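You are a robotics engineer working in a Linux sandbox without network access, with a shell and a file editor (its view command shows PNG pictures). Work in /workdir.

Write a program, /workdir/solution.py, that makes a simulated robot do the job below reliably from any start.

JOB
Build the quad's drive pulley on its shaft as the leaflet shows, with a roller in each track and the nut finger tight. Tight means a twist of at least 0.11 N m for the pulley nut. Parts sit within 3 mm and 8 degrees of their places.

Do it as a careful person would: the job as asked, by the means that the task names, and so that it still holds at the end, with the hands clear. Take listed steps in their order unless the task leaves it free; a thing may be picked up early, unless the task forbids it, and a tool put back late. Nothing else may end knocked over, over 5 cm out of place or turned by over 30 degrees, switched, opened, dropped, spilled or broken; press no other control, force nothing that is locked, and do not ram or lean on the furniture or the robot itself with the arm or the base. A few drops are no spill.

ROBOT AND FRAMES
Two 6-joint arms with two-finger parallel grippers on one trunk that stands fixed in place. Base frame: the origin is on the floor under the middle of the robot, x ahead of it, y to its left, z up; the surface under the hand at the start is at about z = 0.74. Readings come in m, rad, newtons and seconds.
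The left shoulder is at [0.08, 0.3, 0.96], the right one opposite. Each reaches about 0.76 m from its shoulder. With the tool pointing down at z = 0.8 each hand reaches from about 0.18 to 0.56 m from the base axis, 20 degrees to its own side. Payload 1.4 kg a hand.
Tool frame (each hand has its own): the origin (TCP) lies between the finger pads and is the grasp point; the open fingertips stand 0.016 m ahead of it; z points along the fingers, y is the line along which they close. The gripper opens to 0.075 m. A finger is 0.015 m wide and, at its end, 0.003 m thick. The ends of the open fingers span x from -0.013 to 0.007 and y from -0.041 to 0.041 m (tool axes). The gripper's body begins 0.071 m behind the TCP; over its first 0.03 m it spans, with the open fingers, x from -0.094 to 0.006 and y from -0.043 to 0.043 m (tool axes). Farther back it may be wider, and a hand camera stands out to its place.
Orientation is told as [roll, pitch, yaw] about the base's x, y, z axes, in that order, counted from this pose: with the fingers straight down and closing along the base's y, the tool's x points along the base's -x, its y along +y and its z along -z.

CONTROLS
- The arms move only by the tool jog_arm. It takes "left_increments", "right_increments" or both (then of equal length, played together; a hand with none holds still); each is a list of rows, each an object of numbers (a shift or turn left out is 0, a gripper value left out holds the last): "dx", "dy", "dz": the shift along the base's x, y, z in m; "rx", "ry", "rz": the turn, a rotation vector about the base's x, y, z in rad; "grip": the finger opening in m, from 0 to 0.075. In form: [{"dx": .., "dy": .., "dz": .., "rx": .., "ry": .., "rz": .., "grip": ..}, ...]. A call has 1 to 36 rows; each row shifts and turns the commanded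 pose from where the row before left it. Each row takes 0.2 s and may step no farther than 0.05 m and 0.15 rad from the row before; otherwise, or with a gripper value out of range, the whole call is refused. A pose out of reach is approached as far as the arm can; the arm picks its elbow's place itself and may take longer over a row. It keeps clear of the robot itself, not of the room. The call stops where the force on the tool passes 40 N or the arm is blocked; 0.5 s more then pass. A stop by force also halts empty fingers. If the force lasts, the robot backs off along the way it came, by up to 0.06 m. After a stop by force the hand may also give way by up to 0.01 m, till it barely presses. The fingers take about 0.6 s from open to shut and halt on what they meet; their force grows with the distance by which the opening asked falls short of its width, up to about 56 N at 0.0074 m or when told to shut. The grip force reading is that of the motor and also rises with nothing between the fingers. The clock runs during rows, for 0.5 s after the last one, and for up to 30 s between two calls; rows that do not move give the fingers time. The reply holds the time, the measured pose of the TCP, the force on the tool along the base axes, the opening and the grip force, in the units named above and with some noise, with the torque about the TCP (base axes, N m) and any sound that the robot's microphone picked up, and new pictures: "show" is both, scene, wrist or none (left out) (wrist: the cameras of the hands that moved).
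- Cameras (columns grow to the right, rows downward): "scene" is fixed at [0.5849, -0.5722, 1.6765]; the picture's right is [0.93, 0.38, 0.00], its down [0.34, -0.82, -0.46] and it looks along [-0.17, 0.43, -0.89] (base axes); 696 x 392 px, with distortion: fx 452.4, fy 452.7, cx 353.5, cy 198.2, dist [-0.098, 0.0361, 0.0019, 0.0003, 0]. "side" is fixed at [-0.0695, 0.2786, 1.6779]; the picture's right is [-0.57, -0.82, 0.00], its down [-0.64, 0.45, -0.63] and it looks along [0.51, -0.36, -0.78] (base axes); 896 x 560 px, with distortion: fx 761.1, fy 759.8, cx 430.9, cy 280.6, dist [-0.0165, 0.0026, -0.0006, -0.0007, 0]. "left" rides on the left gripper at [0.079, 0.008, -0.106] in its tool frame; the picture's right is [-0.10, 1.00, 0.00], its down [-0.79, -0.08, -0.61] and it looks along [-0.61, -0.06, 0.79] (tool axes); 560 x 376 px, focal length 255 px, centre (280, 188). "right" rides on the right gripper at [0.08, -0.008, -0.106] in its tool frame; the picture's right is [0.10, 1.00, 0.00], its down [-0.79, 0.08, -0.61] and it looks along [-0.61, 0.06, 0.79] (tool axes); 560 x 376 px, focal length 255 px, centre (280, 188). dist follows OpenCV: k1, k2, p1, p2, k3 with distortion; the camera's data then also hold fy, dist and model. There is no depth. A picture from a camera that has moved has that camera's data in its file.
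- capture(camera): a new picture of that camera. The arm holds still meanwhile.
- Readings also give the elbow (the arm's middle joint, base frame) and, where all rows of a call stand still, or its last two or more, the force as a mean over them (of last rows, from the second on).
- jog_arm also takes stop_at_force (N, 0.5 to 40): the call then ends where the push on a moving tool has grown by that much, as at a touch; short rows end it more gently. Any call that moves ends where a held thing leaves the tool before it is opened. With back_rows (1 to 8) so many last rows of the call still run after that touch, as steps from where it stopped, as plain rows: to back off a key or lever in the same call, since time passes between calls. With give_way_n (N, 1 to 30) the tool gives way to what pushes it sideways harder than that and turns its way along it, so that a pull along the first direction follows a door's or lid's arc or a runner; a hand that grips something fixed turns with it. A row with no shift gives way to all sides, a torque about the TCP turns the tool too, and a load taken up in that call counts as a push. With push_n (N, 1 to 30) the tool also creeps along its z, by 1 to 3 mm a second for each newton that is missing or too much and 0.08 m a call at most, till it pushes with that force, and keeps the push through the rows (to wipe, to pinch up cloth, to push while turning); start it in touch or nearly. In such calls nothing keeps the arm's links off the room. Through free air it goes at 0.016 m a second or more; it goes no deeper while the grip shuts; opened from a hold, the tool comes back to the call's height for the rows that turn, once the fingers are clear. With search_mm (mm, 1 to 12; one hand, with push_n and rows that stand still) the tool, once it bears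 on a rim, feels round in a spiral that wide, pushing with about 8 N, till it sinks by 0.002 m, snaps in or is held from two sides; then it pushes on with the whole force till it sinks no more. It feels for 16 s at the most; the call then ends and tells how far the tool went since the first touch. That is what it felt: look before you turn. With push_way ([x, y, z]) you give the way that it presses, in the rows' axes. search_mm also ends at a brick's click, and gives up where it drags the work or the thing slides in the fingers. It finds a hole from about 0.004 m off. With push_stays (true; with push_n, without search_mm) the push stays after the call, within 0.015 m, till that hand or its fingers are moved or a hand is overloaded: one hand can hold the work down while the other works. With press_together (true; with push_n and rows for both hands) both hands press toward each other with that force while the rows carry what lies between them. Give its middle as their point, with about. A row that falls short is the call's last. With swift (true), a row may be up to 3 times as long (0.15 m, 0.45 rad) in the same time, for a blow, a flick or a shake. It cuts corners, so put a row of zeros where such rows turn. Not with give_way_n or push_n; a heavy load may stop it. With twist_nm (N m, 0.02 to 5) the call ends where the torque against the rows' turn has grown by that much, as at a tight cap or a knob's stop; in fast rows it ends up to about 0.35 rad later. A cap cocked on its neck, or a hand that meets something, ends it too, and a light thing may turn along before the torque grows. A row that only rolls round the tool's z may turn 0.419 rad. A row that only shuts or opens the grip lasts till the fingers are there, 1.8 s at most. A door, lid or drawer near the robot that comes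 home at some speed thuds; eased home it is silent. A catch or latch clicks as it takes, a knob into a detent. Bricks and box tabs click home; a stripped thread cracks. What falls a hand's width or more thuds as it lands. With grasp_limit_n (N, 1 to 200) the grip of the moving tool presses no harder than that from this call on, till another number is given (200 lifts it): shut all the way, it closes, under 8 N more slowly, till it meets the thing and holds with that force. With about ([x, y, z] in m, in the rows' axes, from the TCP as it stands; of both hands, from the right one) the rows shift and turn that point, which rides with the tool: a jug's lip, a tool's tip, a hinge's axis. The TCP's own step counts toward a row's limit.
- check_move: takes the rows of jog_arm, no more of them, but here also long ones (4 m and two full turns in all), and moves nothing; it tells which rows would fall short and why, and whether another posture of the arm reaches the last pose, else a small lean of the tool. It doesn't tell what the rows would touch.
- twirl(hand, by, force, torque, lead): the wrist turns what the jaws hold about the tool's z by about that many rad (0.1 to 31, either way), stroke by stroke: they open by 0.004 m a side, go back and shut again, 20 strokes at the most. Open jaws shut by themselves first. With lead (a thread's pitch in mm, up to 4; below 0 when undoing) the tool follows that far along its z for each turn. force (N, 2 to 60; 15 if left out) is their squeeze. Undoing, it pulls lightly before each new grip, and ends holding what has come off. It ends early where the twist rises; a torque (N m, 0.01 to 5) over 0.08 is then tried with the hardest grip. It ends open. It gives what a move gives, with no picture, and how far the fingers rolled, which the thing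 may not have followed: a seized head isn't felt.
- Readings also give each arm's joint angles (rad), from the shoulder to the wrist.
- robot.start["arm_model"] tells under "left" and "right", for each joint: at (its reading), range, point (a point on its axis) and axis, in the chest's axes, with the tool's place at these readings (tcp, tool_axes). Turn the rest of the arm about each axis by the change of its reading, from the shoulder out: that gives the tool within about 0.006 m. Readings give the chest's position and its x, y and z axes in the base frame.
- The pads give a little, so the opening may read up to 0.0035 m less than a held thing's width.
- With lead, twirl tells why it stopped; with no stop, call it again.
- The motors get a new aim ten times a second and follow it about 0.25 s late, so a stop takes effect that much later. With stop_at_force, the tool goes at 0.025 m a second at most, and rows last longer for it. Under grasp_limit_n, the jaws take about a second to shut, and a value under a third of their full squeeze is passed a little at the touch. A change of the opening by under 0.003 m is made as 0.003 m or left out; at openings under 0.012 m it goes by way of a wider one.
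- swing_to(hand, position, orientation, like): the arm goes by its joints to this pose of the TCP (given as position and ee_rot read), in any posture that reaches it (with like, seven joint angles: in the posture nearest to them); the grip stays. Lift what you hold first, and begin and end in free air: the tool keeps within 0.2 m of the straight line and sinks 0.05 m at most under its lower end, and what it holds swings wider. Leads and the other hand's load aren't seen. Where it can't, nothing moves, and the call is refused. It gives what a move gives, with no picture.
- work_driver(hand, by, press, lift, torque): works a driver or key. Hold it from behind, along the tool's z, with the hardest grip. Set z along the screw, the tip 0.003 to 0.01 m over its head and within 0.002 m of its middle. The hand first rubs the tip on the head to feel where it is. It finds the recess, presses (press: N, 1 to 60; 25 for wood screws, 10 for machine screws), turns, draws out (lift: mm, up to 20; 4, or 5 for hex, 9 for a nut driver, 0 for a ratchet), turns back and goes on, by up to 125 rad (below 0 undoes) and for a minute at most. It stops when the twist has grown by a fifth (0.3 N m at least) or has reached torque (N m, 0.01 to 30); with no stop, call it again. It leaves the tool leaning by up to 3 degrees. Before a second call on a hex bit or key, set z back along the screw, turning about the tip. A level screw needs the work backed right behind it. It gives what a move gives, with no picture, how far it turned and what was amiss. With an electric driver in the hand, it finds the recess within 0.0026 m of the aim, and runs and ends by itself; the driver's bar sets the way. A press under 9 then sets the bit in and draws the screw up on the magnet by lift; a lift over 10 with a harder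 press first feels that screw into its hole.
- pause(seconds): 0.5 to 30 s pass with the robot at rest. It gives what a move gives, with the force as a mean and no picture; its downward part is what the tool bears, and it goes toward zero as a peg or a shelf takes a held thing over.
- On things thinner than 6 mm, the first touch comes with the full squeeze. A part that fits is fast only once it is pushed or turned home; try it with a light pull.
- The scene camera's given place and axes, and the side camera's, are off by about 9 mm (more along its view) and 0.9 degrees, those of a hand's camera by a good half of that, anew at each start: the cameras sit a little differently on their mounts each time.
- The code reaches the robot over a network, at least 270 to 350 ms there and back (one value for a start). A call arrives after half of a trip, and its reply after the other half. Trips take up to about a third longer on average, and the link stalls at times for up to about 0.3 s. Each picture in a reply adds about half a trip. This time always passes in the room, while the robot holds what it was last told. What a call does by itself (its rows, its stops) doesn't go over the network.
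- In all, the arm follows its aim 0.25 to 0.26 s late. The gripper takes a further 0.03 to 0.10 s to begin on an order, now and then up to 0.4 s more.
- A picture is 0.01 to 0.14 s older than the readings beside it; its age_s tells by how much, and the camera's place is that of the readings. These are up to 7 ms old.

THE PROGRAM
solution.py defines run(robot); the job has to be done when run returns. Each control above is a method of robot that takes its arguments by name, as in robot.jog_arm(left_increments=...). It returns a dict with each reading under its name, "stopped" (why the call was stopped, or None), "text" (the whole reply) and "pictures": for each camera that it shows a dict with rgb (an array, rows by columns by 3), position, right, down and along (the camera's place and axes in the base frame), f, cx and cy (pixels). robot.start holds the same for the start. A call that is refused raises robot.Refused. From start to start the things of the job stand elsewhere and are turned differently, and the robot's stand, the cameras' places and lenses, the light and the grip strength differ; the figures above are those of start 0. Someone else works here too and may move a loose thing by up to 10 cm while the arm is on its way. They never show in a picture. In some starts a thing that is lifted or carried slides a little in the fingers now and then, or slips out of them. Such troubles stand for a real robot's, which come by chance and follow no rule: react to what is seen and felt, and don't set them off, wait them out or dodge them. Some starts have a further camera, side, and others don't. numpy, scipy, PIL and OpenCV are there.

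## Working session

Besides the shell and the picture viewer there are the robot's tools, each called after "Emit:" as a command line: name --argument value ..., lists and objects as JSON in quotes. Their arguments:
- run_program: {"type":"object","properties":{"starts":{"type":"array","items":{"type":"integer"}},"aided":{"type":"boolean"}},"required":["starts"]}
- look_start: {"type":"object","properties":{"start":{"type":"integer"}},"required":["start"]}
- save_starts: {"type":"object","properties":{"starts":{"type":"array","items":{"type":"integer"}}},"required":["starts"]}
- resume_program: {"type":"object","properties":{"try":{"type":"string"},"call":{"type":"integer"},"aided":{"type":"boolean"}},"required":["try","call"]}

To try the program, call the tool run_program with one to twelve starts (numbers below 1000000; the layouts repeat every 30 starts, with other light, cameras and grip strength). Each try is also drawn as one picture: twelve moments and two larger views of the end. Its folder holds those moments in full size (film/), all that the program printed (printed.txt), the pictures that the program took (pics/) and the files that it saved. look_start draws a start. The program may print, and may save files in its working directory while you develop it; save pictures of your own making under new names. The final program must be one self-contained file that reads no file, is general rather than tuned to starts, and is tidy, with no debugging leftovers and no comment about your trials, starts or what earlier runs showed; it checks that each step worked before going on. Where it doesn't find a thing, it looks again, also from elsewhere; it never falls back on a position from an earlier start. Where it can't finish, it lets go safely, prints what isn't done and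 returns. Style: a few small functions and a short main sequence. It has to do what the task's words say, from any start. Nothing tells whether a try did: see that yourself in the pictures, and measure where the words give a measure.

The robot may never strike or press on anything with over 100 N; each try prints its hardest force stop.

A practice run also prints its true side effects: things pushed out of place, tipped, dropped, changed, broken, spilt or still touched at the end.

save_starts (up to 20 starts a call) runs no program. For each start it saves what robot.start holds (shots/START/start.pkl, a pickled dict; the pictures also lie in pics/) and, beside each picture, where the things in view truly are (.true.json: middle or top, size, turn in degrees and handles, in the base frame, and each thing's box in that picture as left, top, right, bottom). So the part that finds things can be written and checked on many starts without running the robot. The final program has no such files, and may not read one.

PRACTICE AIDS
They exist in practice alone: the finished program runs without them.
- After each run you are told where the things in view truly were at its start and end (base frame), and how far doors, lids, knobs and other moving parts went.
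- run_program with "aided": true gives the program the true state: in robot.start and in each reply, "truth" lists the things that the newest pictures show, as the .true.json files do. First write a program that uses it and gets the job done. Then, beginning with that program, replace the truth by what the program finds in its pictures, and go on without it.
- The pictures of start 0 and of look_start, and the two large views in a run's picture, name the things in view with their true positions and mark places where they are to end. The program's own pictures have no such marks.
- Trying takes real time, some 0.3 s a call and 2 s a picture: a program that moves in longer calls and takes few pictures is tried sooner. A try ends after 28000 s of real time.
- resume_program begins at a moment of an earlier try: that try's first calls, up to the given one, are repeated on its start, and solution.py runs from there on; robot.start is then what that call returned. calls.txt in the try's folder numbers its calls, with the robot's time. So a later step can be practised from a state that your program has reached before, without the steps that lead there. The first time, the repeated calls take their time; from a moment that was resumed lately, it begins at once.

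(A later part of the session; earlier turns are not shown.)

```bash
cd /workdir && ls && wc -l src/* && cat src/a_geom.py src/b_shape.py src/c_models.py
```

```text
__pycache__
dev
pics
runs
shots
solution.py
src
start0
tmp
   89 src/a_geom.py
   74 src/b_shape.py
  100 src/c_models.py
  151 src/d_filter.py
  160 src/e_view.py
   98 src/f_arm.py
  192 src/g_cell.py
  253 src/h_job.py
 1117 total
"""Builds the drive pulley on its shaft.

Outline models of the parts are fitted to the hand cameras' pictures. One filter holds the parts'
places together with the arms' reading errors, so that every look also calibrates the arms.
One hand carries a part while the other watches the shaft from the side.
"""
import functools
import itertools
import math

import cv2
import numpy as np
from scipy.spatial.transform import Rotation

MM, DEG = 0.001, math.pi / 180
TABLE, TRAVEL, OPEN = 0.74, 0.90, 0.075
SEEN, UNSEEN, EDGE_NOISE, EDGE_BIAS = 0.14, 0.25, 0.8, 0.3
UP = np.array([0.0, 0.0, 1.0])
DOWN = np.diag([-1.0, 1.0, -1.0])
inv, norm = np.linalg.inv, np.linalg.norm


class Trouble(Exception):
    """A step did not work."""


# ---------------------------------------------------------------- geometry

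def rot(vector):
    return cv2.Rodrigues(np.array(vector, float))[0]


def rot_vector(R):
    return Rotation.from_matrix(R).as_rotvec()


def pose(p=(0, 0, 0), R=None):
    T = np.eye(4)
    T[:3, 3] = p
    if R is not None:
        T[:3, :3] = R
    return T


def upright(x, y, z, yaw=0.0):
    return pose((x, y, z), rot(UP * yaw))


def apply(T, points):
    return points @ T[:3, :3].T + T[:3, 3]


def shifted(T, by):
    return pose(T[:3, 3] + by, T[:3, :3])


def nudged(T, step):
    return pose(T[:3, 3] + step[:3], rot(step[3:]) @ T[:3, :3])


def step_between(A, B):
    return np.r_[B[:3, 3] - A[:3, 3], rot_vector(B[:3, :3] @ A[:3, :3].T)]


def turned(T, centre, vector):
    return pose(centre, rot(vector)) @ pose(-np.asarray(centre)) @ T


def wrap(angle, period=2 * math.pi):
    return (angle + period / 2) % period - period / 2


def bearing(v):
    return math.atan2(v[1], v[0])


def along(angle):
    return np.array([math.cos(angle), math.sin(angle), 0.0])


def lean(T):
    return math.acos(min(1.0, max(-1.0, T[2, 2])))


def aim(heading, tilt):
    """Tool axes: the jaws close level, the fingers lean out along the heading by the tilt."""
    return rot(UP * heading) @ rot([0, -tilt, 0]) @ DOWN


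# ---------------------------------------------------------------- outline models (mm)

# How a material differs from what lies beside it: in lightness, coolness and greenness.
ANY, LIGHT, DARK, GREY = (0, 0, 0), (1, 0, 0), (-1, 0, 0), (.7, 1, 0)
COOL, BRASS, GREEN, SOOT = (0, 1.3, 0), (0, -1.3, 0), (0, 0, 3), (-.7, .5, -1)


def ring(r, z, count, look, inward=(-1, 0)):
    """Edge samples as rows of: point, direction, the side on which the material lies, its look."""
    a = (np.arange(count) + .5) * 2 * math.pi / count
    out = np.c_[np.cos(a), np.sin(a), 0 * a]
    return np.c_[r * out + z * UP, np.cross(UP, out), inward[0] * out + inward[1] * UP, np.tile(look, (count, 1))]


def line(a, b, count, look, inward=(0, 0, 1)):
    span = np.subtract(b, a)
    points = a + np.outer((np.arange(count) + .5) / count, span)
    return np.c_[points, np.tile(np.r_[span / norm(span), inward, look], (count, 1))]


def spun(edges, degrees):
    rows = np.vstack(edges)
    return np.vstack([np.c_[(rows[:, :9].reshape(-1, 3) @ rot(UP * a * DEG).T).reshape(-1, 9), rows[:, 9:]]
                      for a in degrees])


def mirrored(edges):
    rows = np.vstack(edges)
    return np.vstack([rows, rows * ([1, -1, 1] * 3 + [1, 1, 1])])


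class Shape:
    """Fixed edges, the flanks of cones and of a slab, and a round hull that hides what is behind it."""

    def __init__(self, edges, hull=(), cones=(), slab=None, laid=np.eye(4)):
        self.fixed, self.cones, self.slab, self.laid = np.vstack(edges), cones, slab, laid
        self.hull = np.reshape(hull, (-1, 2)) * MM

    def edges(self, eye):
        rows, eye = [self.fixed], eye / MM
        for (r0, z0, r1, z1, look), side in itertools.product(self.cones, (-1, 1)):
            touch = (r0 + (r1 - r0) * (eye[2] - z0) / (z1 - z0)) / (norm(eye[:2]) + 1e-9)
            if abs(touch) < .9:
                out = along(bearing(eye) + side * math.acos(touch))
                count = int(np.clip(math.hypot(r1 - r0, z1 - z0) / 2, 4, 16))
                rows.append(line(r0 * out + z0 * UP, r1 * out + z1 * UP, count, look, -out))
        for k, side in itertools.product((0, 1) if self.slab else (), (-1, 1)):
            out, half = side * np.eye(3)[k], .96 * self.slab[1 - k] * np.eye(3)[1 - k]
            middle = out * self.slab[k] + UP * self.slab[2] * (eye @ out < self.slab[k])
            rows.append(line(middle - half, middle + half, 28, GREEN, -out))
        rows = np.vstack(rows)
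        rows[:, :3] *= MM
        return rows

    def hides(self, T, points, eye):
        points, eye = (apply(inv(T @ self.laid), p) for p in (points, eye))
        ray = (eye - points) / norm(eye - points, axis=1)[:, None]
        hidden = np.zeros(len(points), bool)
        for (r0, z0), (r1, z1) in zip(self.hull[:-1], self.hull[1:]):
            if z0 == z1:
                t = (z0 - points[:, 2]) / (ray[:, 2] + 1e-12)
                r = norm(points[:, :2] + t[:, None] * ray[:, :2], axis=1)
                hidden |= (t > 1.5 * MM) & (r > min(r0, r1)) & (r < max(r0, r1))
                continue
            slope = (r1 - r0) / (z1 - z0)
            r, dr = r0 + slope * (points[:, 2] - z0), slope * ray[:, 2]
            a = (ray[:, :2] ** 2).sum(1) - dr * dr + 1e-12
            b = (points[:, :2] * ray[:, :2]).sum(1) - r * dr
            root = b * b - a * ((points[:, :2] ** 2).sum(1) - r * r)
            for side in (-1, 1):
                t = (side * np.sqrt(abs(root)) - b) / a
                z = points[:, 2] + t * ray[:, 2]
                hidden |= (root > 0) & (t > 1.5 * MM) & (z > min(z0, z1)) & (z < max(z0, z1))
        return hidden


def shaft_shape():
    hull = [(15, 6), (15, 21), (7, 21), (7, 100.5), (5.8, 100.5), (5.8, 120.2), (0, 120.2)]
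    return Shape([ring(15, 6, 20, SOOT), ring(15, 21, 20, ANY), ring(5.6, 120.2, 10, ANY)], hull,
                 [(15, 6, 15, 21, SOOT), (7, 21, 7, 100, ANY)], (61.7, 75.6, 6))


def finned_shape():
    return Shape([ring(55, 8.8, 72, GREY), ring(14.6, 20.7, 28, BRASS), ring(14.4, 29.7, 28, BRASS),
                  ring(7.3, 30, 20, LIGHT, (1, 0))],
                 [(15, 0), (55, 7), (55, 8.8), (14.6, 20.7), (14.6, 30), (7.3, 30)], [(14.6, 21, 14.6, 30, BRASS)])


def sleeve_shape(flank=COOL, top=GREY):
    return Shape([ring(11.8, 0.5, 20, flank), ring(11.9, 39, 32, top), ring(7.4, 39.4, 24, LIGHT, (1, 0))],
                 [(12, 0), (12, 39.4), (7.3, 39.4)], [(12, 1, 12, 39, flank)])


def sliding_shape():
    walls = [line((17, 7.6, 22.7), (38, 7.6, 22.7), 6, LIGHT, (0, 1, 0)),
             line((17, 10, 22.7), (38, 10, 22.7), 6, LIGHT, (0, -1, 0))]
    rib = [line((39.2, 1.8, 38), (45.9, 1.8, 38), 5, LIGHT, (0, -1, 0)),
           line((39.2, 0, 38), (39.2, 1.8, 38), 1, LIGHT, (1, 0, 0))]
    rings = [ring(55, 12.9, 48, GREY), ring(49, 38, 64, GREY), ring(45.9, 38, 64, LIGHT, (1, 0)),
             ring(16.55, 36.1, 28, LIGHT), ring(14, 36.1, 28, BRASS)]
    hull = [(15, 0), (55, 11), (55, 12.9), (49, 13.3), (49, 38), (45.9, 38), (45.9, 26.3), (30, 13.8),
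            (16.55, 13.8), (16.55, 36.1), (12.3, 36.1)]
    return Shape(rings + [spun([mirrored(walls)], range(30, 360, 60)), spun([mirrored(rib)], (0, 120, 240))], hull)


def ramp_shape():
    slide = [line((35.3, 0, 8.7), (35.3, 9.5, 8.7), 3, SOOT, (1, 0, 0)),
             line((35.3, 9.55, 8.7), (43.5, 9.55, 8.7), 4, SOOT, (0, -1, 0)),
             line((38.3, 2.5, 8.7), (43.5, 2.5, 8.7), 3, ANY),
             line((43.5, 9.55, 0), (43.5, 9.55, 8.5), 4, SOOT, (0, -1, 0)),
             line((43.5, 2.5, 0), (43.5, 2.5, 8.5), 4, ANY)]
    rim = np.vstack([ring(44, 0, 72, BRASS, (-1, 1)), ring(44, 3.1, 72, BRASS)])
    rim = rim[abs(wrap(np.arctan2(rim[:, 1], rim[:, 0]), 120 * DEG)) > 14 * DEG]
    rings = [rim, ring(12.9, 25, 28, ANY), ring(7.25, 25, 20, ANY)]
    return Shape(rings + [spun([mirrored(slide)], (0, 120, 240))], [(44, 0), (44, 3.1), (12.9, 16.9), (12.9, 25), (7.25, 25)],
                 [(36, 6.65, 12.9, 16.9, BRASS), (12.9, 17, 12.9, 25, BRASS)])


def roller_shape():
    return Shape([ring(8.6, -6.9, 16, COOL, (-1, 3)), ring(8.6, 6.9, 16, COOL, (-1, -3))],
                 [(0, -7), (8.6, -7), (8.6, 7), (0, 7)], [(9, -6, 9, 6, COOL)], laid=pose(9 * MM * UP, rot([90 * DEG, 0, 0])))


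def washer_shape():
    return Shape([ring(14, 0.3, 32, SOOT), ring(14, 3.7, 32, ANY), ring(6.5, 3.7, 16, ANY)],
                 [(13.9, 0), (13.9, 3.7), (6.5, 3.7)])


def nut_shape():
    face = [line((9.5, -5.5, 10), (9.5, 5.5, 10), 5, GREY, (-1, 0, 0)), line((9.5, -5.5, 0), (9.5, 5.5, 0), 5, COOL),
            line((9.5, 5.5, 0), (9.5, 5.5, 10), 4, ANY, (-1, 0, 0))]
    return Shape([ring(6, 10, 20, LIGHT, (1, 0)), spun(face, range(30, 360, 60))], [(9.5, 0), (9.5, 10), (6, 10)])


def fingers_shape(gap):
    edges = np.vstack([line((-5.85, 0, 12.3), (-16.5, 0, .8), 5, DARK, (0, 1, 0)),
                       line((-16.5, 0, .8), (-49.9, 2.3, -36), 14, DARK, (0, 1, 0)),
                       line((6.4, 2.75, 14), (6.5, 7.3, -12), 10, DARK, (0, -1, 0)),
                       line((6.55, 10.45, -20), (6.55, 19.65, -42), 10, DARK, (0, -1, 0)),
                       line((6.4, .3, 14), (6.4, 2.5, 14), 3, DARK, (-1, 0, -1))])
    edges[:, 1] += gap / MM / 2
    return Shape([mirrored([edges])])


def gripper_outlines(gap):
    """Corners of the two fingers and of the gripper's body, in the tool's axes."""
    finger = np.array([(6.4, 0, 15), (6.4, 3, 15), (6.5, 8, -13), (6.5, 27, -56), (6.5, 27, -70), (-75, 0, -70),
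                       (-50, 0, -36), (-16.5, 0, 1), (-6, 0, 12.5)]) * MM + (0, gap / 2, 0)
    body = np.array([(6.5, 50, -60), (6.5, -50, -60), (0, -50, -130), (0, 50, -130)]) * MM
    return finger, finger * (1, -1, 1), body


# Mean and spread of a surface's tint, as logarithms of its ratio to the table's.
WOOD, BOARD = ((0, 0, 0), (.3, .07, .04)), ((-.05, -.33, .06), (.35, .13, .05))
PAINT, BLUE = ((-.48, .4, .46), (.3, .15, .12)), ((-.2, 1.4, -.1), (.45, .5, .15))
ALLOY, CAST = ((.19, .25, -.02), (.25, .08, .04)), ((-.3, .27, -.02), (.25, .08, .04))
GOLD, BRONZE = ((-.2, -.47, .22), (.4, .16, .08)), ((-.4, -.9, .3), (.45, .3, .12))
BUSH = (-1.5, -1, .28), (.45, .45, .18)
STEEL, SHINE = ((-.33, .11, 0), (.3, .08, .03)), ((.05, .24, -.02), (.35, .09, .04))
HOLE, BLACK = ((-1.1, .25, -.03), (.45, .2, .06)), ((-.7, .32, -.04), (.35, .15, .05))


def patch(paint, r, z, count=10):
    return paint, ring(r, z, count, ANY)[:, :3] * MM


SHAFT_PATCHES = [patch(PAINT, 54, 6, 16), patch(WOOD, 102, 0, 16), patch(HOLE, 11, 15)]
FINNED_PATCHES = [patch(ALLOY, 45, 12), patch(BRONZE, 11, 28), patch(WOOD, 78, 0)]
SLEEVE_PATCHES = [patch(HOLE, 3, 40, 4), patch(SHINE, 10, 40), patch(STEEL, 6, 8, 6), patch(WOOD, 38, 20)]
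SLIDING_PATCHES = [patch(CAST, 40, 30), patch(CAST, 25, 30), patch(BUSH, 7, 36), patch(WOOD, 80, 15)]
RAMP_PATCHES = [patch(GOLD, 30, 9), patch(GOLD, 19, 14), patch(WOOD, 60, 0)]
ROLLER_PATCHES = [patch(BLUE, 4, 11, 6)]
WASHER_PATCHES = [patch(BLACK, 10.3, 4), patch(BOARD, 1.5, 4, 3), patch(BOARD, 19, -6)]
NUT_PATCHES = [patch(STEEL, 7.5, 6), patch(BOARD, 17, -6)]
```

```bash
cd /workdir && cat src/d_filter.py src/e_view.py src/f_arm.py
```

```text
# ---------------------------------------------------------------- the filter

def adjoint(T):
    R = T[:3, :3]
    return np.block([[R, np.cross(T[:3, 3], R.T).T], [0 * R, R]])


def doubt(mm, degrees):
    return np.r_[np.ones(3) * mm * MM, np.ones(3) * degrees * DEG]


class Belief:
    """The joint uncertainty of all frames: six entries each, a shift and a turn in the frame's own axes."""

    def __init__(self):
        self.frames, self.P = [], np.zeros((0, 0))

    def add(self, frame):
        self.frames.append(frame)
        self.P = np.pad(self.P, (0, 6))
        return slice(len(self.P) - 6, len(self.P))

    def loosen(self, frame, sigma, keep=1.0, about=(0, 0, 0)):
        root = adjoint(pose(about)) * sigma
        self.P[frame.slots] *= keep
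        self.P[:, frame.slots] *= keep
        self.P[frame.slots, frame.slots] += root @ root.T

    def refine(self, rounds):
        """An iterated update. Each round gives weighted rows and misses, taken at the estimate so far."""
        total = np.zeros(len(self.P))
        for rows, misses in rounds:
            information = rows.T @ rows
            after = np.linalg.solve(np.eye(len(total)) + self.P @ information, self.P)
            step = after @ (rows.T @ misses + information @ total) - total
            total += step
            for frame in self.frames:
                frame.correct(step[frame.slots])
        self.P = (after + after.T) / 2


class Frame:
    """A pose on a parent frame, or in the room."""

    def __init__(self, belief, shape=None):
        self.belief, self.shape, self.slots = belief, shape, belief.add(self)
        self.parent, self.local = None, np.eye(4)

    @property
    def T(self):
        return self.parent.T @ self.local if self.parent else self.local

    @property
    def place(self):
        return self.T[:3, 3].copy()

    @property
    def yaw(self):
        return bearing(self.T[:3, 1]) - 90 * DEG

    def put(self, T, sigma, parent=None):
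        self.hang(T, parent)
        self.belief.loosen(self, sigma, keep=0)
        return self

    def hang(self, T, parent=None):
        """Gives the frame another pose and parent, and keeps the uncertainty that it has."""
        change = np.eye(len(self.belief.P))
        change[self.slots] = adjoint(inv(T)) @ (self.twists() - (parent.twists() if parent else 0))
        self.belief.P = change @ self.belief.P @ change.T
        self.parent, self.local = parent, inv(parent.T) @ T if parent else T

    def twists(self):
        """How the filter's entries move this frame."""
        J = self.parent.twists() if self.parent else np.zeros((6, len(self.belief.P)))
        J[:, self.slots] = adjoint(self.T)
        return J

    def correct(self, step):
        self.local = self.local @ pose(step[:3], rot(step[3:]))


SLOP = doubt(.9, .15)


class Chain(Frame):
    """An arm's six joints. Its entries in the filter are the errors of their readings."""
    USED = [0, 1, 3, 4, 5, 6]

    def __init__(self, belief, start, side):
        super().__init__(belief)
        model, chest = start['arm_model'][side], pose(start['chest position'], np.transpose(start['chest axes']))
        self.zero, self.limits, points, axes = (np.array(model[k])[self.USED] for k in ('at', 'range', 'point', 'axis'))
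        self.points, self.axes = apply(chest, points), axes @ chest[:3, :3].T / norm(axes, axis=1)[:, None]
        self.tool = chest @ pose(model['tcp'], Rotation.from_matrix(np.transpose(model['tool_axes'])).as_matrix())
        self.errors = np.zeros(6)
        self.set(self.zero)
        belief.loosen(self, np.full(6, 3.5 * DEG))
        tip_shift = (adjoint(inv(self.T)) @ self.twists())[:3]
        belief.refine([(tip_shift / (4 * MM), np.zeros(3))])

    def forward(self, angles):
        """The tool's pose, and a point on each joint's axis with its direction."""
        T, points, axes = np.eye(4), [], []
        for point, axis, angle in zip(self.points, self.axes, angles - self.zero):
            points.append(apply(T, point))
            axes.append(T[:3, :3] @ axis)
            T = turned(T, points[-1], axes[-1] * angle)
        return T @ self.tool, np.array(points), np.array(axes)

    def toward(self, goal, angles):
        """How far the tool is from a goal, and a step of the joints that brings it nearer."""
        T, points, axes = self.forward(angles)
        miss = step_between(T, goal) * [1, 1, 1, .2, .2, .2]
        J = np.c_[np.cross(axes, T[:3, 3] - points), .2 * axes].T
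        step = np.linalg.solve(J.T @ J + 2e-5 * np.eye(6), J.T @ miss)
        return norm(miss), step * min(1, .4 / (abs(step).max() + 1e-9))

    def solve(self, goal):
        """Joint readings for a true pose of the tool, or None where it is out of reach."""
        angles = self.angles
        for _ in range(30):
            miss, step = self.toward(goal, angles + self.errors)
            if miss < 2e-5:
                return angles
            angles = np.clip(angles + step, *(self.limits + [.04, -.04]).T)
        return None

    def read(self, reply, side):
        """Takes the joint angles, made finer by the reading of the tool's pose."""
        angles = np.array(reply[side + '_joint angles'])[self.USED]
        T = pose(reply[side + '_position'], Rotation.from_euler('xyz', reply[side + '_ee_rot']).as_matrix() @ DOWN)
        for _ in range(2):
            angles = angles + self.toward(T, angles)[1]
        self.set(angles)

    def set(self, angles):
        self.angles = angles
        self.local, points, axes = self.forward(angles + self.errors)
        self.screws = np.c_[np.cross(points, axes), axes].T

    def twists(self):
        J = np.zeros((6, len(self.belief.P)))
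        J[:, self.slots] = self.screws
        return J

    def correct(self, step):
        self.errors = self.errors + step
        self.set(self.angles)


# ---------------------------------------------------------------- pictures

def sample(image, uv):
    flat = uv.reshape(-1, uv.shape[-2], 2).astype(np.float32)
    return cv2.remap(image, flat[..., 0], flat[..., 1], cv2.INTER_LINEAR).reshape(uv.shape[:-1] + image.shape[2:])


class Outline:
    """The edge samples of a shape that a view shows, with their places and normals in the picture."""

    def __init__(self, view, shape, T, others=(), masked=True, most=1000):
        eye = view.camera.place
        axes = T @ shape.laid
        edges = shape.edges(apply(inv(axes), eye))
        points = apply(axes, edges[:, :3])
        seen = ~shape.hides(T, points, eye)
        self.total = seen.sum()
        if masked:
            seen &= sample(view.free, view.project(points)) > 0
        for other in others if seen.any() else ():
            seen &= ~other.shape.hides(other.T, points, eye)
        keep = np.flatnonzero(seen)
        if len(keep) > most:
            keep = keep[np.linspace(0, len(keep) - 1, most).astype(int)]
        self.count, self.points, self.looks = len(keep), points[keep], edges[keep, 9:]
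        self.uv, self.shifts = view.project(self.points), view.shifts(self.points)
        tangent, inward = (np.einsum('nij,nj->ni', self.shifts[..., :3], edges[keep, k:k + 3] @ axes[:3, :3].T) for k in (3, 6))
        normals = tangent[:, ::-1] * (-1, 1) / (norm(tangent, axis=1)[:, None] + 1e-9)
        self.normals = normals * np.where((normals * inward).sum(1) < 0, -1, 1)[:, None]


class View:
    """A hand camera's picture, as lightness, coolness and greenness beside those of the table."""

    def __init__(self, picture, arm):
        self.camera, self.focal = arm.camera, picture['f']
        self.centre = np.array([picture['cx'], picture['cy']]) - .5
        colours = cv2.GaussianBlur(picture['rgb'].astype(np.float32), (0, 0), .6)
        mix = np.float32([[1 / 3, -1, -.5], [1 / 3, 0, 1], [1 / 3, 1, -.5]])
        self.features = colours / arm.table_colour @ mix
        self.tints = np.log((cv2.GaussianBlur(colours, (0, 0), .6) + 4) / (arm.table_colour + 4)) @ mix
        free = np.ones(colours.shape[:2], np.uint8)
        for corners in gripper_outlines(arm.gap) if arm.fingers_known else ():
            cv2.fillPoly(free, [np.rint(self.project(apply(arm.hand.T, corners))).astype(np.int32)], 0)
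        self.free = cv2.erode(free, np.ones((7, 7)), borderValue=0)
        slopes = np.stack([cv2.Sobel(self.features, -1, 1, 0), cv2.Sobel(self.features, -1, 0, 1)]) / 8
        steep = np.sqrt((slopes ** 2).sum((0, 3))) + 1e-6
        sharp = np.clip(2 * (steep / cv2.GaussianBlur(steep, (0, 0), 3) - 1), 0, 1)
        slopes *= (self.free * sharp / np.hypot(steep, .04))[..., None]
        self.slopes = {blur: [cv2.GaussianBlur(s, (0, 0), blur) for s in slopes] for blur in (2.5, 1.5, .7)}

    def project(self, points):
        local = apply(inv(self.camera.T), points)
        return self.focal * local[..., :2] / np.maximum(local[..., 2:], .01) + self.centre

    def shifts(self, points):
        """How points move in the picture under a twist about the room's origin."""
        local, R = apply(inv(self.camera.T), points), self.camera.T[:3, :3]
        depth = np.maximum(local[:, 2, None, None], .01)
        slide = self.focal / depth * (R.T[:2] - local[:, :2, None] / depth * R.T[2])
        return np.concatenate([slide, np.cross(points[:, None], slide)], axis=2)

    def score(self, outline, uv, blur):
        """How well the picture's edges bear out an outline that is laid at these pixels."""
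        looks = outline.looks / (norm(outline.looks, axis=1)[:, None] + 1e-9)
        across = sum(sample(self.slopes[blur][k], uv) * outline.normals[:, k:k + 1].astype(np.float32) for k in (0, 1))
        agree, unsigned = np.einsum('...nc,nc->...', across, looks), ~outline.looks.any(1)
        return (agree + (norm(across[..., unsigned, :], axis=-1) - .05).sum(-1)) / outline.count

    def edge_misses(self, outline, width):
        """The distance to the nearest fitting edge across each sample, and a weight for it."""
        steps = np.arange(-width - 1, width + 1.01, .5)
        profile = sample(self.features, outline.uv[:, None] + steps[:, None] * outline.normals[:, None])
        slope, steps = profile[:, 2:] - profile[:, :-2], steps[2:-2]
        strength = np.where(outline.looks.any(1)[:, None], (slope * outline.looks[:, None]).sum(2), norm(slope, axis=2))
        before, here, after = strength[:, :-2], strength[:, 1:-1], strength[:, 2:]
        peaks = (here >= before) & (here >= after) & (here > .025)
        merit = peaks * np.sqrt(np.clip(here, 0, .3)) * np.exp(-1.5 * (steps / width) ** 2)
        best = np.arange(outline.count), merit.argmax(1)
        a, b, c = before[best], here[best], after[best]
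        misses = steps[best[1]] + np.clip(.25 * (a - c) / np.minimum(a - 2 * b + c, -1e-6), -.25, .25)
        return misses, np.clip(b / .08, 0, 1) * peaks[best] / (1 + (4 * misses / width) ** 2)

    def relative(self, body):
        return body.twists() - self.camera.twists()

    def snap(self, body, others):
        """Tries poses of a body within its uncertainty and takes the best as a rough measurement."""
        outline = Outline(self, body.shape, body.T, others, masked=False, most=110)
        if outline.count < 10 or sample(self.free, outline.uv).mean() < .3:
            return False
        J, belief = self.relative(body), body.belief
        values, vectors = np.linalg.eigh(J @ belief.P @ J.T)
        root = vectors * np.sqrt(np.maximum(values, 0))
        _, reach, turn = np.linalg.svd((outline.shifts @ root).reshape(-1, 6) / math.sqrt(outline.count), False)
        modes, best = outline.shifts @ root @ turn.T, np.zeros((1, 6))
        random = np.random.default_rng(0)
        for blur, spread in ((2.5, 99), (2.5, 4), (1.5, 2), (1.5, 1), (.7, .5)):
            count = int(np.clip(200 * reach[0], 400, 6000)) if spread == 99 else 600
            tries = random.normal(size=(count, 6)) * np.minimum(1.3, spread / (reach + 1e-9))
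            tries = np.vstack([best, tries + best[random.integers(len(best), size=count)]])
            scores = self.score(outline, outline.uv + np.einsum('nij,kj->kni', modes, tries), blur)
            order = np.argsort(.002 * (tries ** 2).sum(1) - scores)
            best = tries[order[:6]]
        uv = outline.uv + modes @ best[0]
        if scores[order[0]] < SEEN * max(.4, sample(self.free, uv).mean()):
            return False
        weight = 1.5 / math.sqrt(outline.count)
        belief.refine([(weight * (outline.shifts @ J).reshape(2 * outline.count, -1), weight * (uv - outline.uv).ravel())])
        return True

    def measure(self, body, others, width):
        """Weighted rows and misses of a body's edges, allowing for an outline that is a little fat or thin."""
        outline = Outline(self, body.shape, body.T, others)
        if not outline.count:
            return np.zeros((0, len(body.belief.P) + 1))
        misses, weights = self.edge_misses(outline, width)
        across = np.einsum('ni,nij->nj', outline.normals, outline.shifts)
        weights = np.sqrt(weights)[:, None] / EDGE_NOISE
        table, fat = weights * np.c_[across @ self.relative(body), misses], weights * EDGE_BIAS
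        total = 1 + (fat ** 2).sum()
        return table - fat @ (fat.T @ table) / (total + math.sqrt(total))

    def fit(self, bodies, others=()):
        """Refines the filter on those of the bodies that the picture shows, and returns them."""
        blockers = {body: [other for other in others if other is not body] for body in bodies}
        seen = [body for body in bodies if self.snap(body, blockers[body])]
        if seen:
            tables = (np.vstack([self.measure(body, blockers[body], width) for body in seen]) for width in (4, 3, 3, 2, 2, 2))
            seen[0].belief.refine((table[:, :-1], table[:, -1]) for table in tables)
        return seen

    def rate(self, shape, T, others=(), blur=.7):
        outline = Outline(self, shape, T, others)
        return self.score(outline, outline.uv, blur) if outline.count > .2 * outline.total else 0.0

    def best_posture(self, shape, poses, others):
        """The pose that fits best when each may slide by some pixels."""
        slides = np.array(list(itertools.product(np.arange(-9, 9.1, .75), repeat=2)))[:, None]

        def merit(T):
            outline = Outline(self, shape, T, others)
            return self.score(outline, outline.uv + slides, .7).max() if outline.count > 10 else 0
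        return max(poses, key=merit)

    def likeness(self, paint):
        mean, spread = np.float32(paint)
        return np.where(self.free, np.exp(-.5 * (((self.tints - mean) / spread) ** 2).sum(2)), np.float32(UNSEEN))

    def scan(self, patches, places):
        """How well the colours round each of the places fit a part's patches."""
        score = np.ones(len(places))
        shown = np.flatnonzero((abs(self.project(places) - self.centre) < self.centre).all(1))
        for paint, points in patches if len(shown) else ():
            uv = np.clip(self.project(places[shown, None] + points), 0, 2 * self.centre)
            likeness = self.likeness(paint)
            score[shown] *= np.concatenate([sample(likeness, uv[k:k + 30000]) for k in range(0, len(uv), 30000)]).mean(1)
        return np.isin(np.arange(len(places)), shown) * score ** (1 / len(patches))


# ---------------------------------------------------------------- arms

class Arm:
    """One arm with its hand and camera. Poses are true ones, as far as the filter knows them."""

    def __init__(self, robot, belief, side):
        self.robot, self.side, self.chain = robot, side, Chain(belief, robot.start, side)
        self.base, self.fingers_known = self.chain.points[0], False
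        self.chain.read(robot.start, side)
        self.hand = Frame(belief).put(self.chain.T, SLOP, self.chain)
        self.read(robot.start)
        picture = robot.start['pictures'][side]
        axes = Rotation.from_matrix(np.c_[picture['right'], picture['down'], picture['along']]).as_matrix()
        self.camera = Frame(belief).put(pose(picture['position'], axes), doubt((4.7, 3.5, 5.5), .35), self.hand)
        self.table_colour = None
        self.fingers = Frame(belief).put(self.hand.T, doubt(.2, .1), self.hand)
        self.aimed = self.chain.forward(self.chain.angles)[0]

    def read(self, reply):
        before = self.chain.T
        self.chain.read(reply, self.side)
        self.gap, self.force = reply[self.side + '_finger_gap'], np.array(reply[self.side + '_contact_force'])
        way = norm(step_between(before, self.chain.T) * [1, 1, 1, .15, .15, .15])
        keep = math.exp(-way / .25)
        self.hand.local = nudged(np.eye(4), keep * step_between(np.eye(4), self.hand.local))
        self.hand.belief.loosen(self.hand, SLOP * math.sqrt(1.02 - keep ** 2), keep)

    def jog(self, steps=(), rest=0, grip=None, **options):
        rows = [dict(zip(('dx', 'dy', 'dz', 'rx', 'ry', 'rz'), step.tolist())) for step in [*steps, *np.zeros((rest, 6))]]
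        if grip is not None:
            rows[0]['grip'] = float(np.clip(grip, 0, OPEN))
        for first in range(0, len(rows), 36):
            reply = self.robot.jog_arm(**{self.side + '_increments': rows[first:first + 36]}, **options)
            self.read(reply)
            if reply['stopped']:
                break
        return reply

    def solve(self, goal):
        return self.chain.solve(goal @ inv(self.hand.local))

    def move(self, *goals, speed=.12, onward=False, **options):
        """Straight moves through the goals, from the measured pose or (onward) from the pose last aimed at."""
        path, steps = [self.aimed if onward else self.chain.forward(self.chain.angles)[0]], []
        for goal in goals:
            angles = self.solve(goal)
            if angles is None:
                raise Trouble('a pose is out of reach')
            path.append(self.chain.forward(angles)[0])
            step = step_between(*path[-2:])
            rows = math.ceil(max(norm(step[:3]) / (.2 * speed), norm(step[3:]) / min(.14, 1.2 * speed), 1))
            steps += [step / rows] * rows
        self.aimed = path[-1]
        return self.jog(steps, **options)

    def miss(self, goal):
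        return step_between(self.hand.T, goal)

    def settle(self, goal, tolerance=1.5 * MM, tries=4, **options):
        """Repeats a move until the soft joints have really brought the hand there."""
        for _ in range(tries):
            if norm(self.miss(goal) * [1, 1, .5, .05, .05, .05]) < tolerance:
                return True
            self.move(goal, **options)
        return False

    def view(self):
        picture = self.jog(rest=1, show='wrist')['pictures'][self.side]
        if self.table_colour is None:
            self.table_colour = np.median(picture['rgb'][:150].reshape(-1, 3), 0).astype(np.float32)
        if not self.fingers_known:
            self.fingers.shape = fingers_shape(self.gap)
            self.fingers_known = bool(View(picture, self).fit([self.fingers]))
        return View(picture, self)

    def travel(self, goal, height=TRAVEL, **options):
        """Up, across and down again."""
        here, top = self.hand.T, max(height, goal[2, 3])
        if norm(self.miss(goal)[:2]) > .025 or norm(self.miss(goal)[3:]) > .15:
            if here[2, 3] < height - .005:
                self.move(shifted(here, UP * (height - here[2, 3])))
            if goal[2, 3] < top - .005:
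                self.move(shifted(goal, UP * (top - goal[2, 3])), speed=.16)
        return self.move(goal, speed=.16, **options)

    def park(self):
        goal = pose((.27, self.base[1] * 1.1, 1.0), aim(0, 15 * DEG))
        if norm(self.miss(goal)[:3]) > .06:
            self.travel(goal)

    def azimuth(self, point):
        return bearing(point - self.base)

    def reaches(self, goal):
        """Whether a pose lies within reach with some room to spare."""
        return self.solve(shifted(goal, .012 * along(self.azimuth(goal[:3, 3])) + .005 * UP)) is not None
```

```bash
cd /workdir && cat src/g_cell.py
```

```text
# ---------------------------------------------------------------- the work place

PAD = np.array([1.7, 0, 11.8]) * MM
HAND_BALLS = np.array([(80, 0, -112, 30), (40, 0, -120, 22), (-44, 0, -140, 45), (-44, 0, -200, 50)] +
                      [(x, side * y, z, r) for side in (-1, 1) for x, y, z, r in
                       ((-15, 30, -92, 22), (-72, 30, -92, 22), (-10, 32, -40, 17), (-40, 36, -55, 19), (0, 25, 5, 9))]) * MM
GRID = np.array([(x, y, 0) for x in np.arange(.18, .82, .003) for y in np.arange(-.58, .55, .003)])
SURVEY = ((.31, .18, 1.0, 25, 0), (.41, .2, .98, 0, 10), (.45, .15, .96, 25, 24), (.45, .24, .96, 0, 36))
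FOUND, FIRM, GENTLE, SEATED = .52, 200, 14, .006
LEAD, TIGHT = 1.5 * MM, .22
NUDGES = 0, 1.2, -1.2, 0, 2.4, -2.4, 3.6, -3.6
TILTS, SPREAD = np.arange(20, 55, 5) * DEG, np.arange(-60, 61, 15) * DEG


class Part(Frame):
    """Sizes in mm: radius and height, width and height of the grip, and the foot's height at rest and when fitted."""

    def __init__(self, belief, name, shape, patches, size, grip=(0, 0), rest=0, seat=0, period=None, flats=False):
        super().__init__(belief, shape)
        self.name, self.patches, self.period, self.flats = name, patches, period and period * DEG, flats
        self.radius, self.height, self.width, self.grip, self.rest, self.seat = np.r_[size, grip, rest, seat] * MM
        self.known = False

    def lay(self, T, sigma):
        self.put(T, sigma)
        self.known = True

    def postures(self, place):
        return [upright(*place, yaw) for yaw in (np.arange(0, self.period, 3 * DEG) if self.period else [0])]

    def headings(self, azimuth):
        """The headings from which a hand can take this part."""
        if not self.flats:
            return azimuth + SPREAD
        offsets = wrap(self.yaw + np.arange(0, 6.28, self.period) - azimuth)
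        return azimuth + offsets[abs(offsets) < 100 * DEG]

    def skew(self, heading):
        """How far the part stands turned in a hand that takes it from this heading."""
        return 0.0 if self.flats or not self.period else self.yaw - heading

    def grasp(self, heading, tilt, place=None):
        R = aim(heading, tilt)
        return pose((self.place if place is None else place) + UP * self.grip - R @ PAD, R)

    def carried(self, seat, rise):
        """The hand's pose that holds this part so far above its seat."""
        return shifted(seat.T, UP * rise) @ inv(self.local)


class Seat(Frame):
    """Where a part belongs, how far above that it has to come in, and how far it is turned there."""

    def __init__(self, parent, local, entry, sweep=0.0):
        self.parent, self.local, self.entry, self.sweep = parent, local, entry, sweep

    def varied(self, turn=0.0, shift=(0, 0, 0), dip=(0, 0, 0)):
        """The seat moved round the shaft, shifted and tipped, in degrees and mm."""
        change = pose(np.multiply(shift, MM), rot(np.multiply(dip, -DEG)))
        return Seat(self.parent, upright(0, 0, 0, turn * DEG) @ self.local @ change, self.entry, self.sweep)


class Cell:
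    def __init__(self, robot):
        belief = self.belief = Belief()
        self.arms = [Arm(robot, belief, side) for side in ('right', 'left')]
        self.shaft = Part(belief, 'shaft', shaft_shape(), SHAFT_PATCHES, (8, 120.2))
        self.finned = Part(belief, 'finned sheave', finned_shape(), FINNED_PATCHES, (55, 30), (29.2, 26.5), seat=22)
        self.sleeve = Part(belief, 'sleeve', sleeve_shape(), SLEEVE_PATCHES, (12, 40), (24, 30), seat=52)
        self.sliding = Part(belief, 'sliding sheave', sliding_shape(), SLIDING_PATCHES, (55, 38), (33.1, 30.5), 0, 52, 120)
        self.rollers = [Part(belief, 'roller', roller_shape(), ROLLER_PATCHES, (11, 18), (14, 13.5), 8, 65.8, 180, True)
                        for _ in range(6)]
        self.ramp = Part(belief, 'ramp plate', ramp_shape(), RAMP_PATCHES, (44, 25), (25.8, 22.5), 0, 77, 120)
        self.washer = Part(belief, 'washer', washer_shape(), WASHER_PATCHES, (14, 4), (28, 2.5), 16, 102)
        self.nut = Part(belief, 'nut', nut_shape(), NUT_PATCHES, (11, 10), (19, 6.5), 16, 106, 60, True)
        self.parts = [self.shaft, self.finned, self.sleeve, self.sliding, *self.rollers, self.ramp, self.washer, self.nut]
        self.stack = [self.shaft]
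        self.tracks = [Seat(self.sliding, upright(0, 0, 0, a * DEG) @ upright(-.028, 0, .0138), .009) for a in range(30, 360, 60)]

    def others(self, part=None):
        return [other for other in self.parts if other.known and other is not part]

    def seats(self, part):
        if part in self.rollers:
            return self.tracks
        entry = self.shaft.height - part.seat
        if part is self.ramp:
            return [Seat(self.sliding, upright(0, 0, part.seat - self.sliding.seat, a * DEG), entry) for a in (0, 120, 240)]
        sweep = -60 * (part is self.nut)
        return [Seat(self.shaft, upright(0, 0, part.seat, a * DEG), entry, sweep) for a in range(0, 360, 15)]

    def jostle(self, degrees):
        """The sliding sheave sits loose and may have shifted or turned at a touch."""
        if self.sliding in self.stack:
            self.belief.loosen(self.sliding, doubt((.3, .3, 0), (0, 0, degrees)))

    def use(self, arm):
        for other in self.arms:
            if other is not arm:
                other.park()
        return arm

    def search(self, view, part, near=None, span=.14):
        """The best match for a part in a view, away from the other parts: its score and place."""
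        places = GRID + UP * (TABLE + part.rest)
        if near is not None:
            places = places[norm(places[:, :2] - near[:2], axis=1) < span]
        scores = view.scan(part.patches, places)
        best = np.argsort(-scores)[:1000]
        places, scores = places[best], scores[best]
        for other in self.others(part):
            scores *= norm(places[:, :2] - other.place[:2], axis=1) > .5 * (part.radius + other.radius)
            if other in self.stack:
                scores *= ~other.shape.hides(other.T, places + UP * part.height / 2, view.camera.place)
        return scores.max(), places[scores.argmax()]

    def survey(self, parts):
        """Looks over the table with both hands for the parts, and calibrates the arms on the shaft's plate."""
        best = dict.fromkeys(parts, FOUND)
        for arm, (x, y, z, heading, tilt) in itertools.product(self.arms, SURVEY):
            side = np.sign(arm.base[1])
            self.use(arm).travel(pose((x, side * y, z), aim(-side * heading * DEG, tilt * DEG)))
            view = arm.view()
            if not self.shaft.known:
                score, place = self.search(view, self.shaft)
                if score > FOUND:
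                    self.shaft.lay(upright(*place), doubt((20, 20, .1), (.02, .02, 2)))
            if self.shaft.known:
                view.fit(self.stack, self.others())
            for part in parts:
                score, place = self.search(view, part)
                if score > best[part]:
                    best[part] = score
                    part.lay(upright(*place), doubt(20, 0))

    def look(self, arm, part=None):
        """Fits the work so far and a further part in a new picture. Tells whether that part was seen."""
        bodies = self.stack + [part] * (part not in [None, *self.stack])
        return part in arm.view().fit(bodies, self.others())

    def clearance(self, T, part):
        """The least distance of the hand and its camera from the table and from the other parts."""
        centres, radii = apply(T, HAND_BALLS[:, :3]), HAND_BALLS[:, 3]
        gaps = [centres[:, 2] - TABLE]
        for other in self.others(part):
            aside = norm(centres[:, :2] - other.place[:2], axis=1) - other.radius
            gaps.append(np.hypot(np.maximum(aside, 0), np.maximum(centres[:, 2] - other.place[2] - other.height, 0)))
        return (np.array(gaps) - radii).min()

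    def workable(self, arm, low, part, clearance=.004):
        high = shifted(low, UP * max(0, TRAVEL - low[2, 3]))
        return self.clearance(low, part) > clearance and arm.reaches(high) and arm.reaches(low)

    def viewpoint(self, arm, point, heading, distance=.23):
        """A pose from which the camera has a point in the free part of its picture."""
        sight = apply(arm.camera.local, distance * np.array([0, -.34, .94]))
        for tilt, back in itertools.product(np.arange(15, 50, 5) * DEG, (0, .03, .06)):
            R = aim(heading, tilt)
            T = pose(point - R @ sight + back * (UP - along(heading)), R)
            if self.workable(arm, T, None, .02):
                return T
        raise Trouble('there is no room to look')

    def nearest_arm(self, point):
        return min(self.arms, key=lambda arm: norm((point - arm.base)[:2]))

    def plan(self, part, seats):
        """The easiest arm, tilt and heading with which to take the part, and the seat to which that leads."""
        ways = []
        arms, tilts = ([self.nearest_arm(part.place)], TILTS[1:4]) if part in self.rollers else (self.arms, TILTS)
        for arm, tilt, seat in itertools.product(arms, tilts, seats):
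            azimuth = arm.azimuth(part.place)
            for heading in part.headings(azimuth):
                swing = wrap(seat.yaw + seat.sweep * DEG / 2 - part.skew(heading) - arm.azimuth(seat.place))
                effort = abs(tilt - 28 * DEG) + .3 * (abs(heading - azimuth) + abs(swing)) + 2 * norm((part.place - arm.base)[:2])
                if abs(swing) < 65 * DEG:
                    ways.append((effort, arm, tilt, heading, seat))

        @functools.cache
        def takes(arm, tilt, heading):
            return self.workable(arm, part.grasp(heading, tilt), part)

        @functools.cache
        def puts(arm, tilt, heading, seat):
            return all(self.workable(arm, part.grasp(heading + turn, tilt, seat.place), part, -1) for turn in {0, seat.sweep * DEG})

        for _, arm, tilt, heading, seat in sorted(ways, key=lambda way: way[0]):
            if takes(arm, tilt, heading) and puts(arm, tilt, seat.yaw - part.skew(heading), seat):
                return arm, tilt, heading, seat
        return None
```

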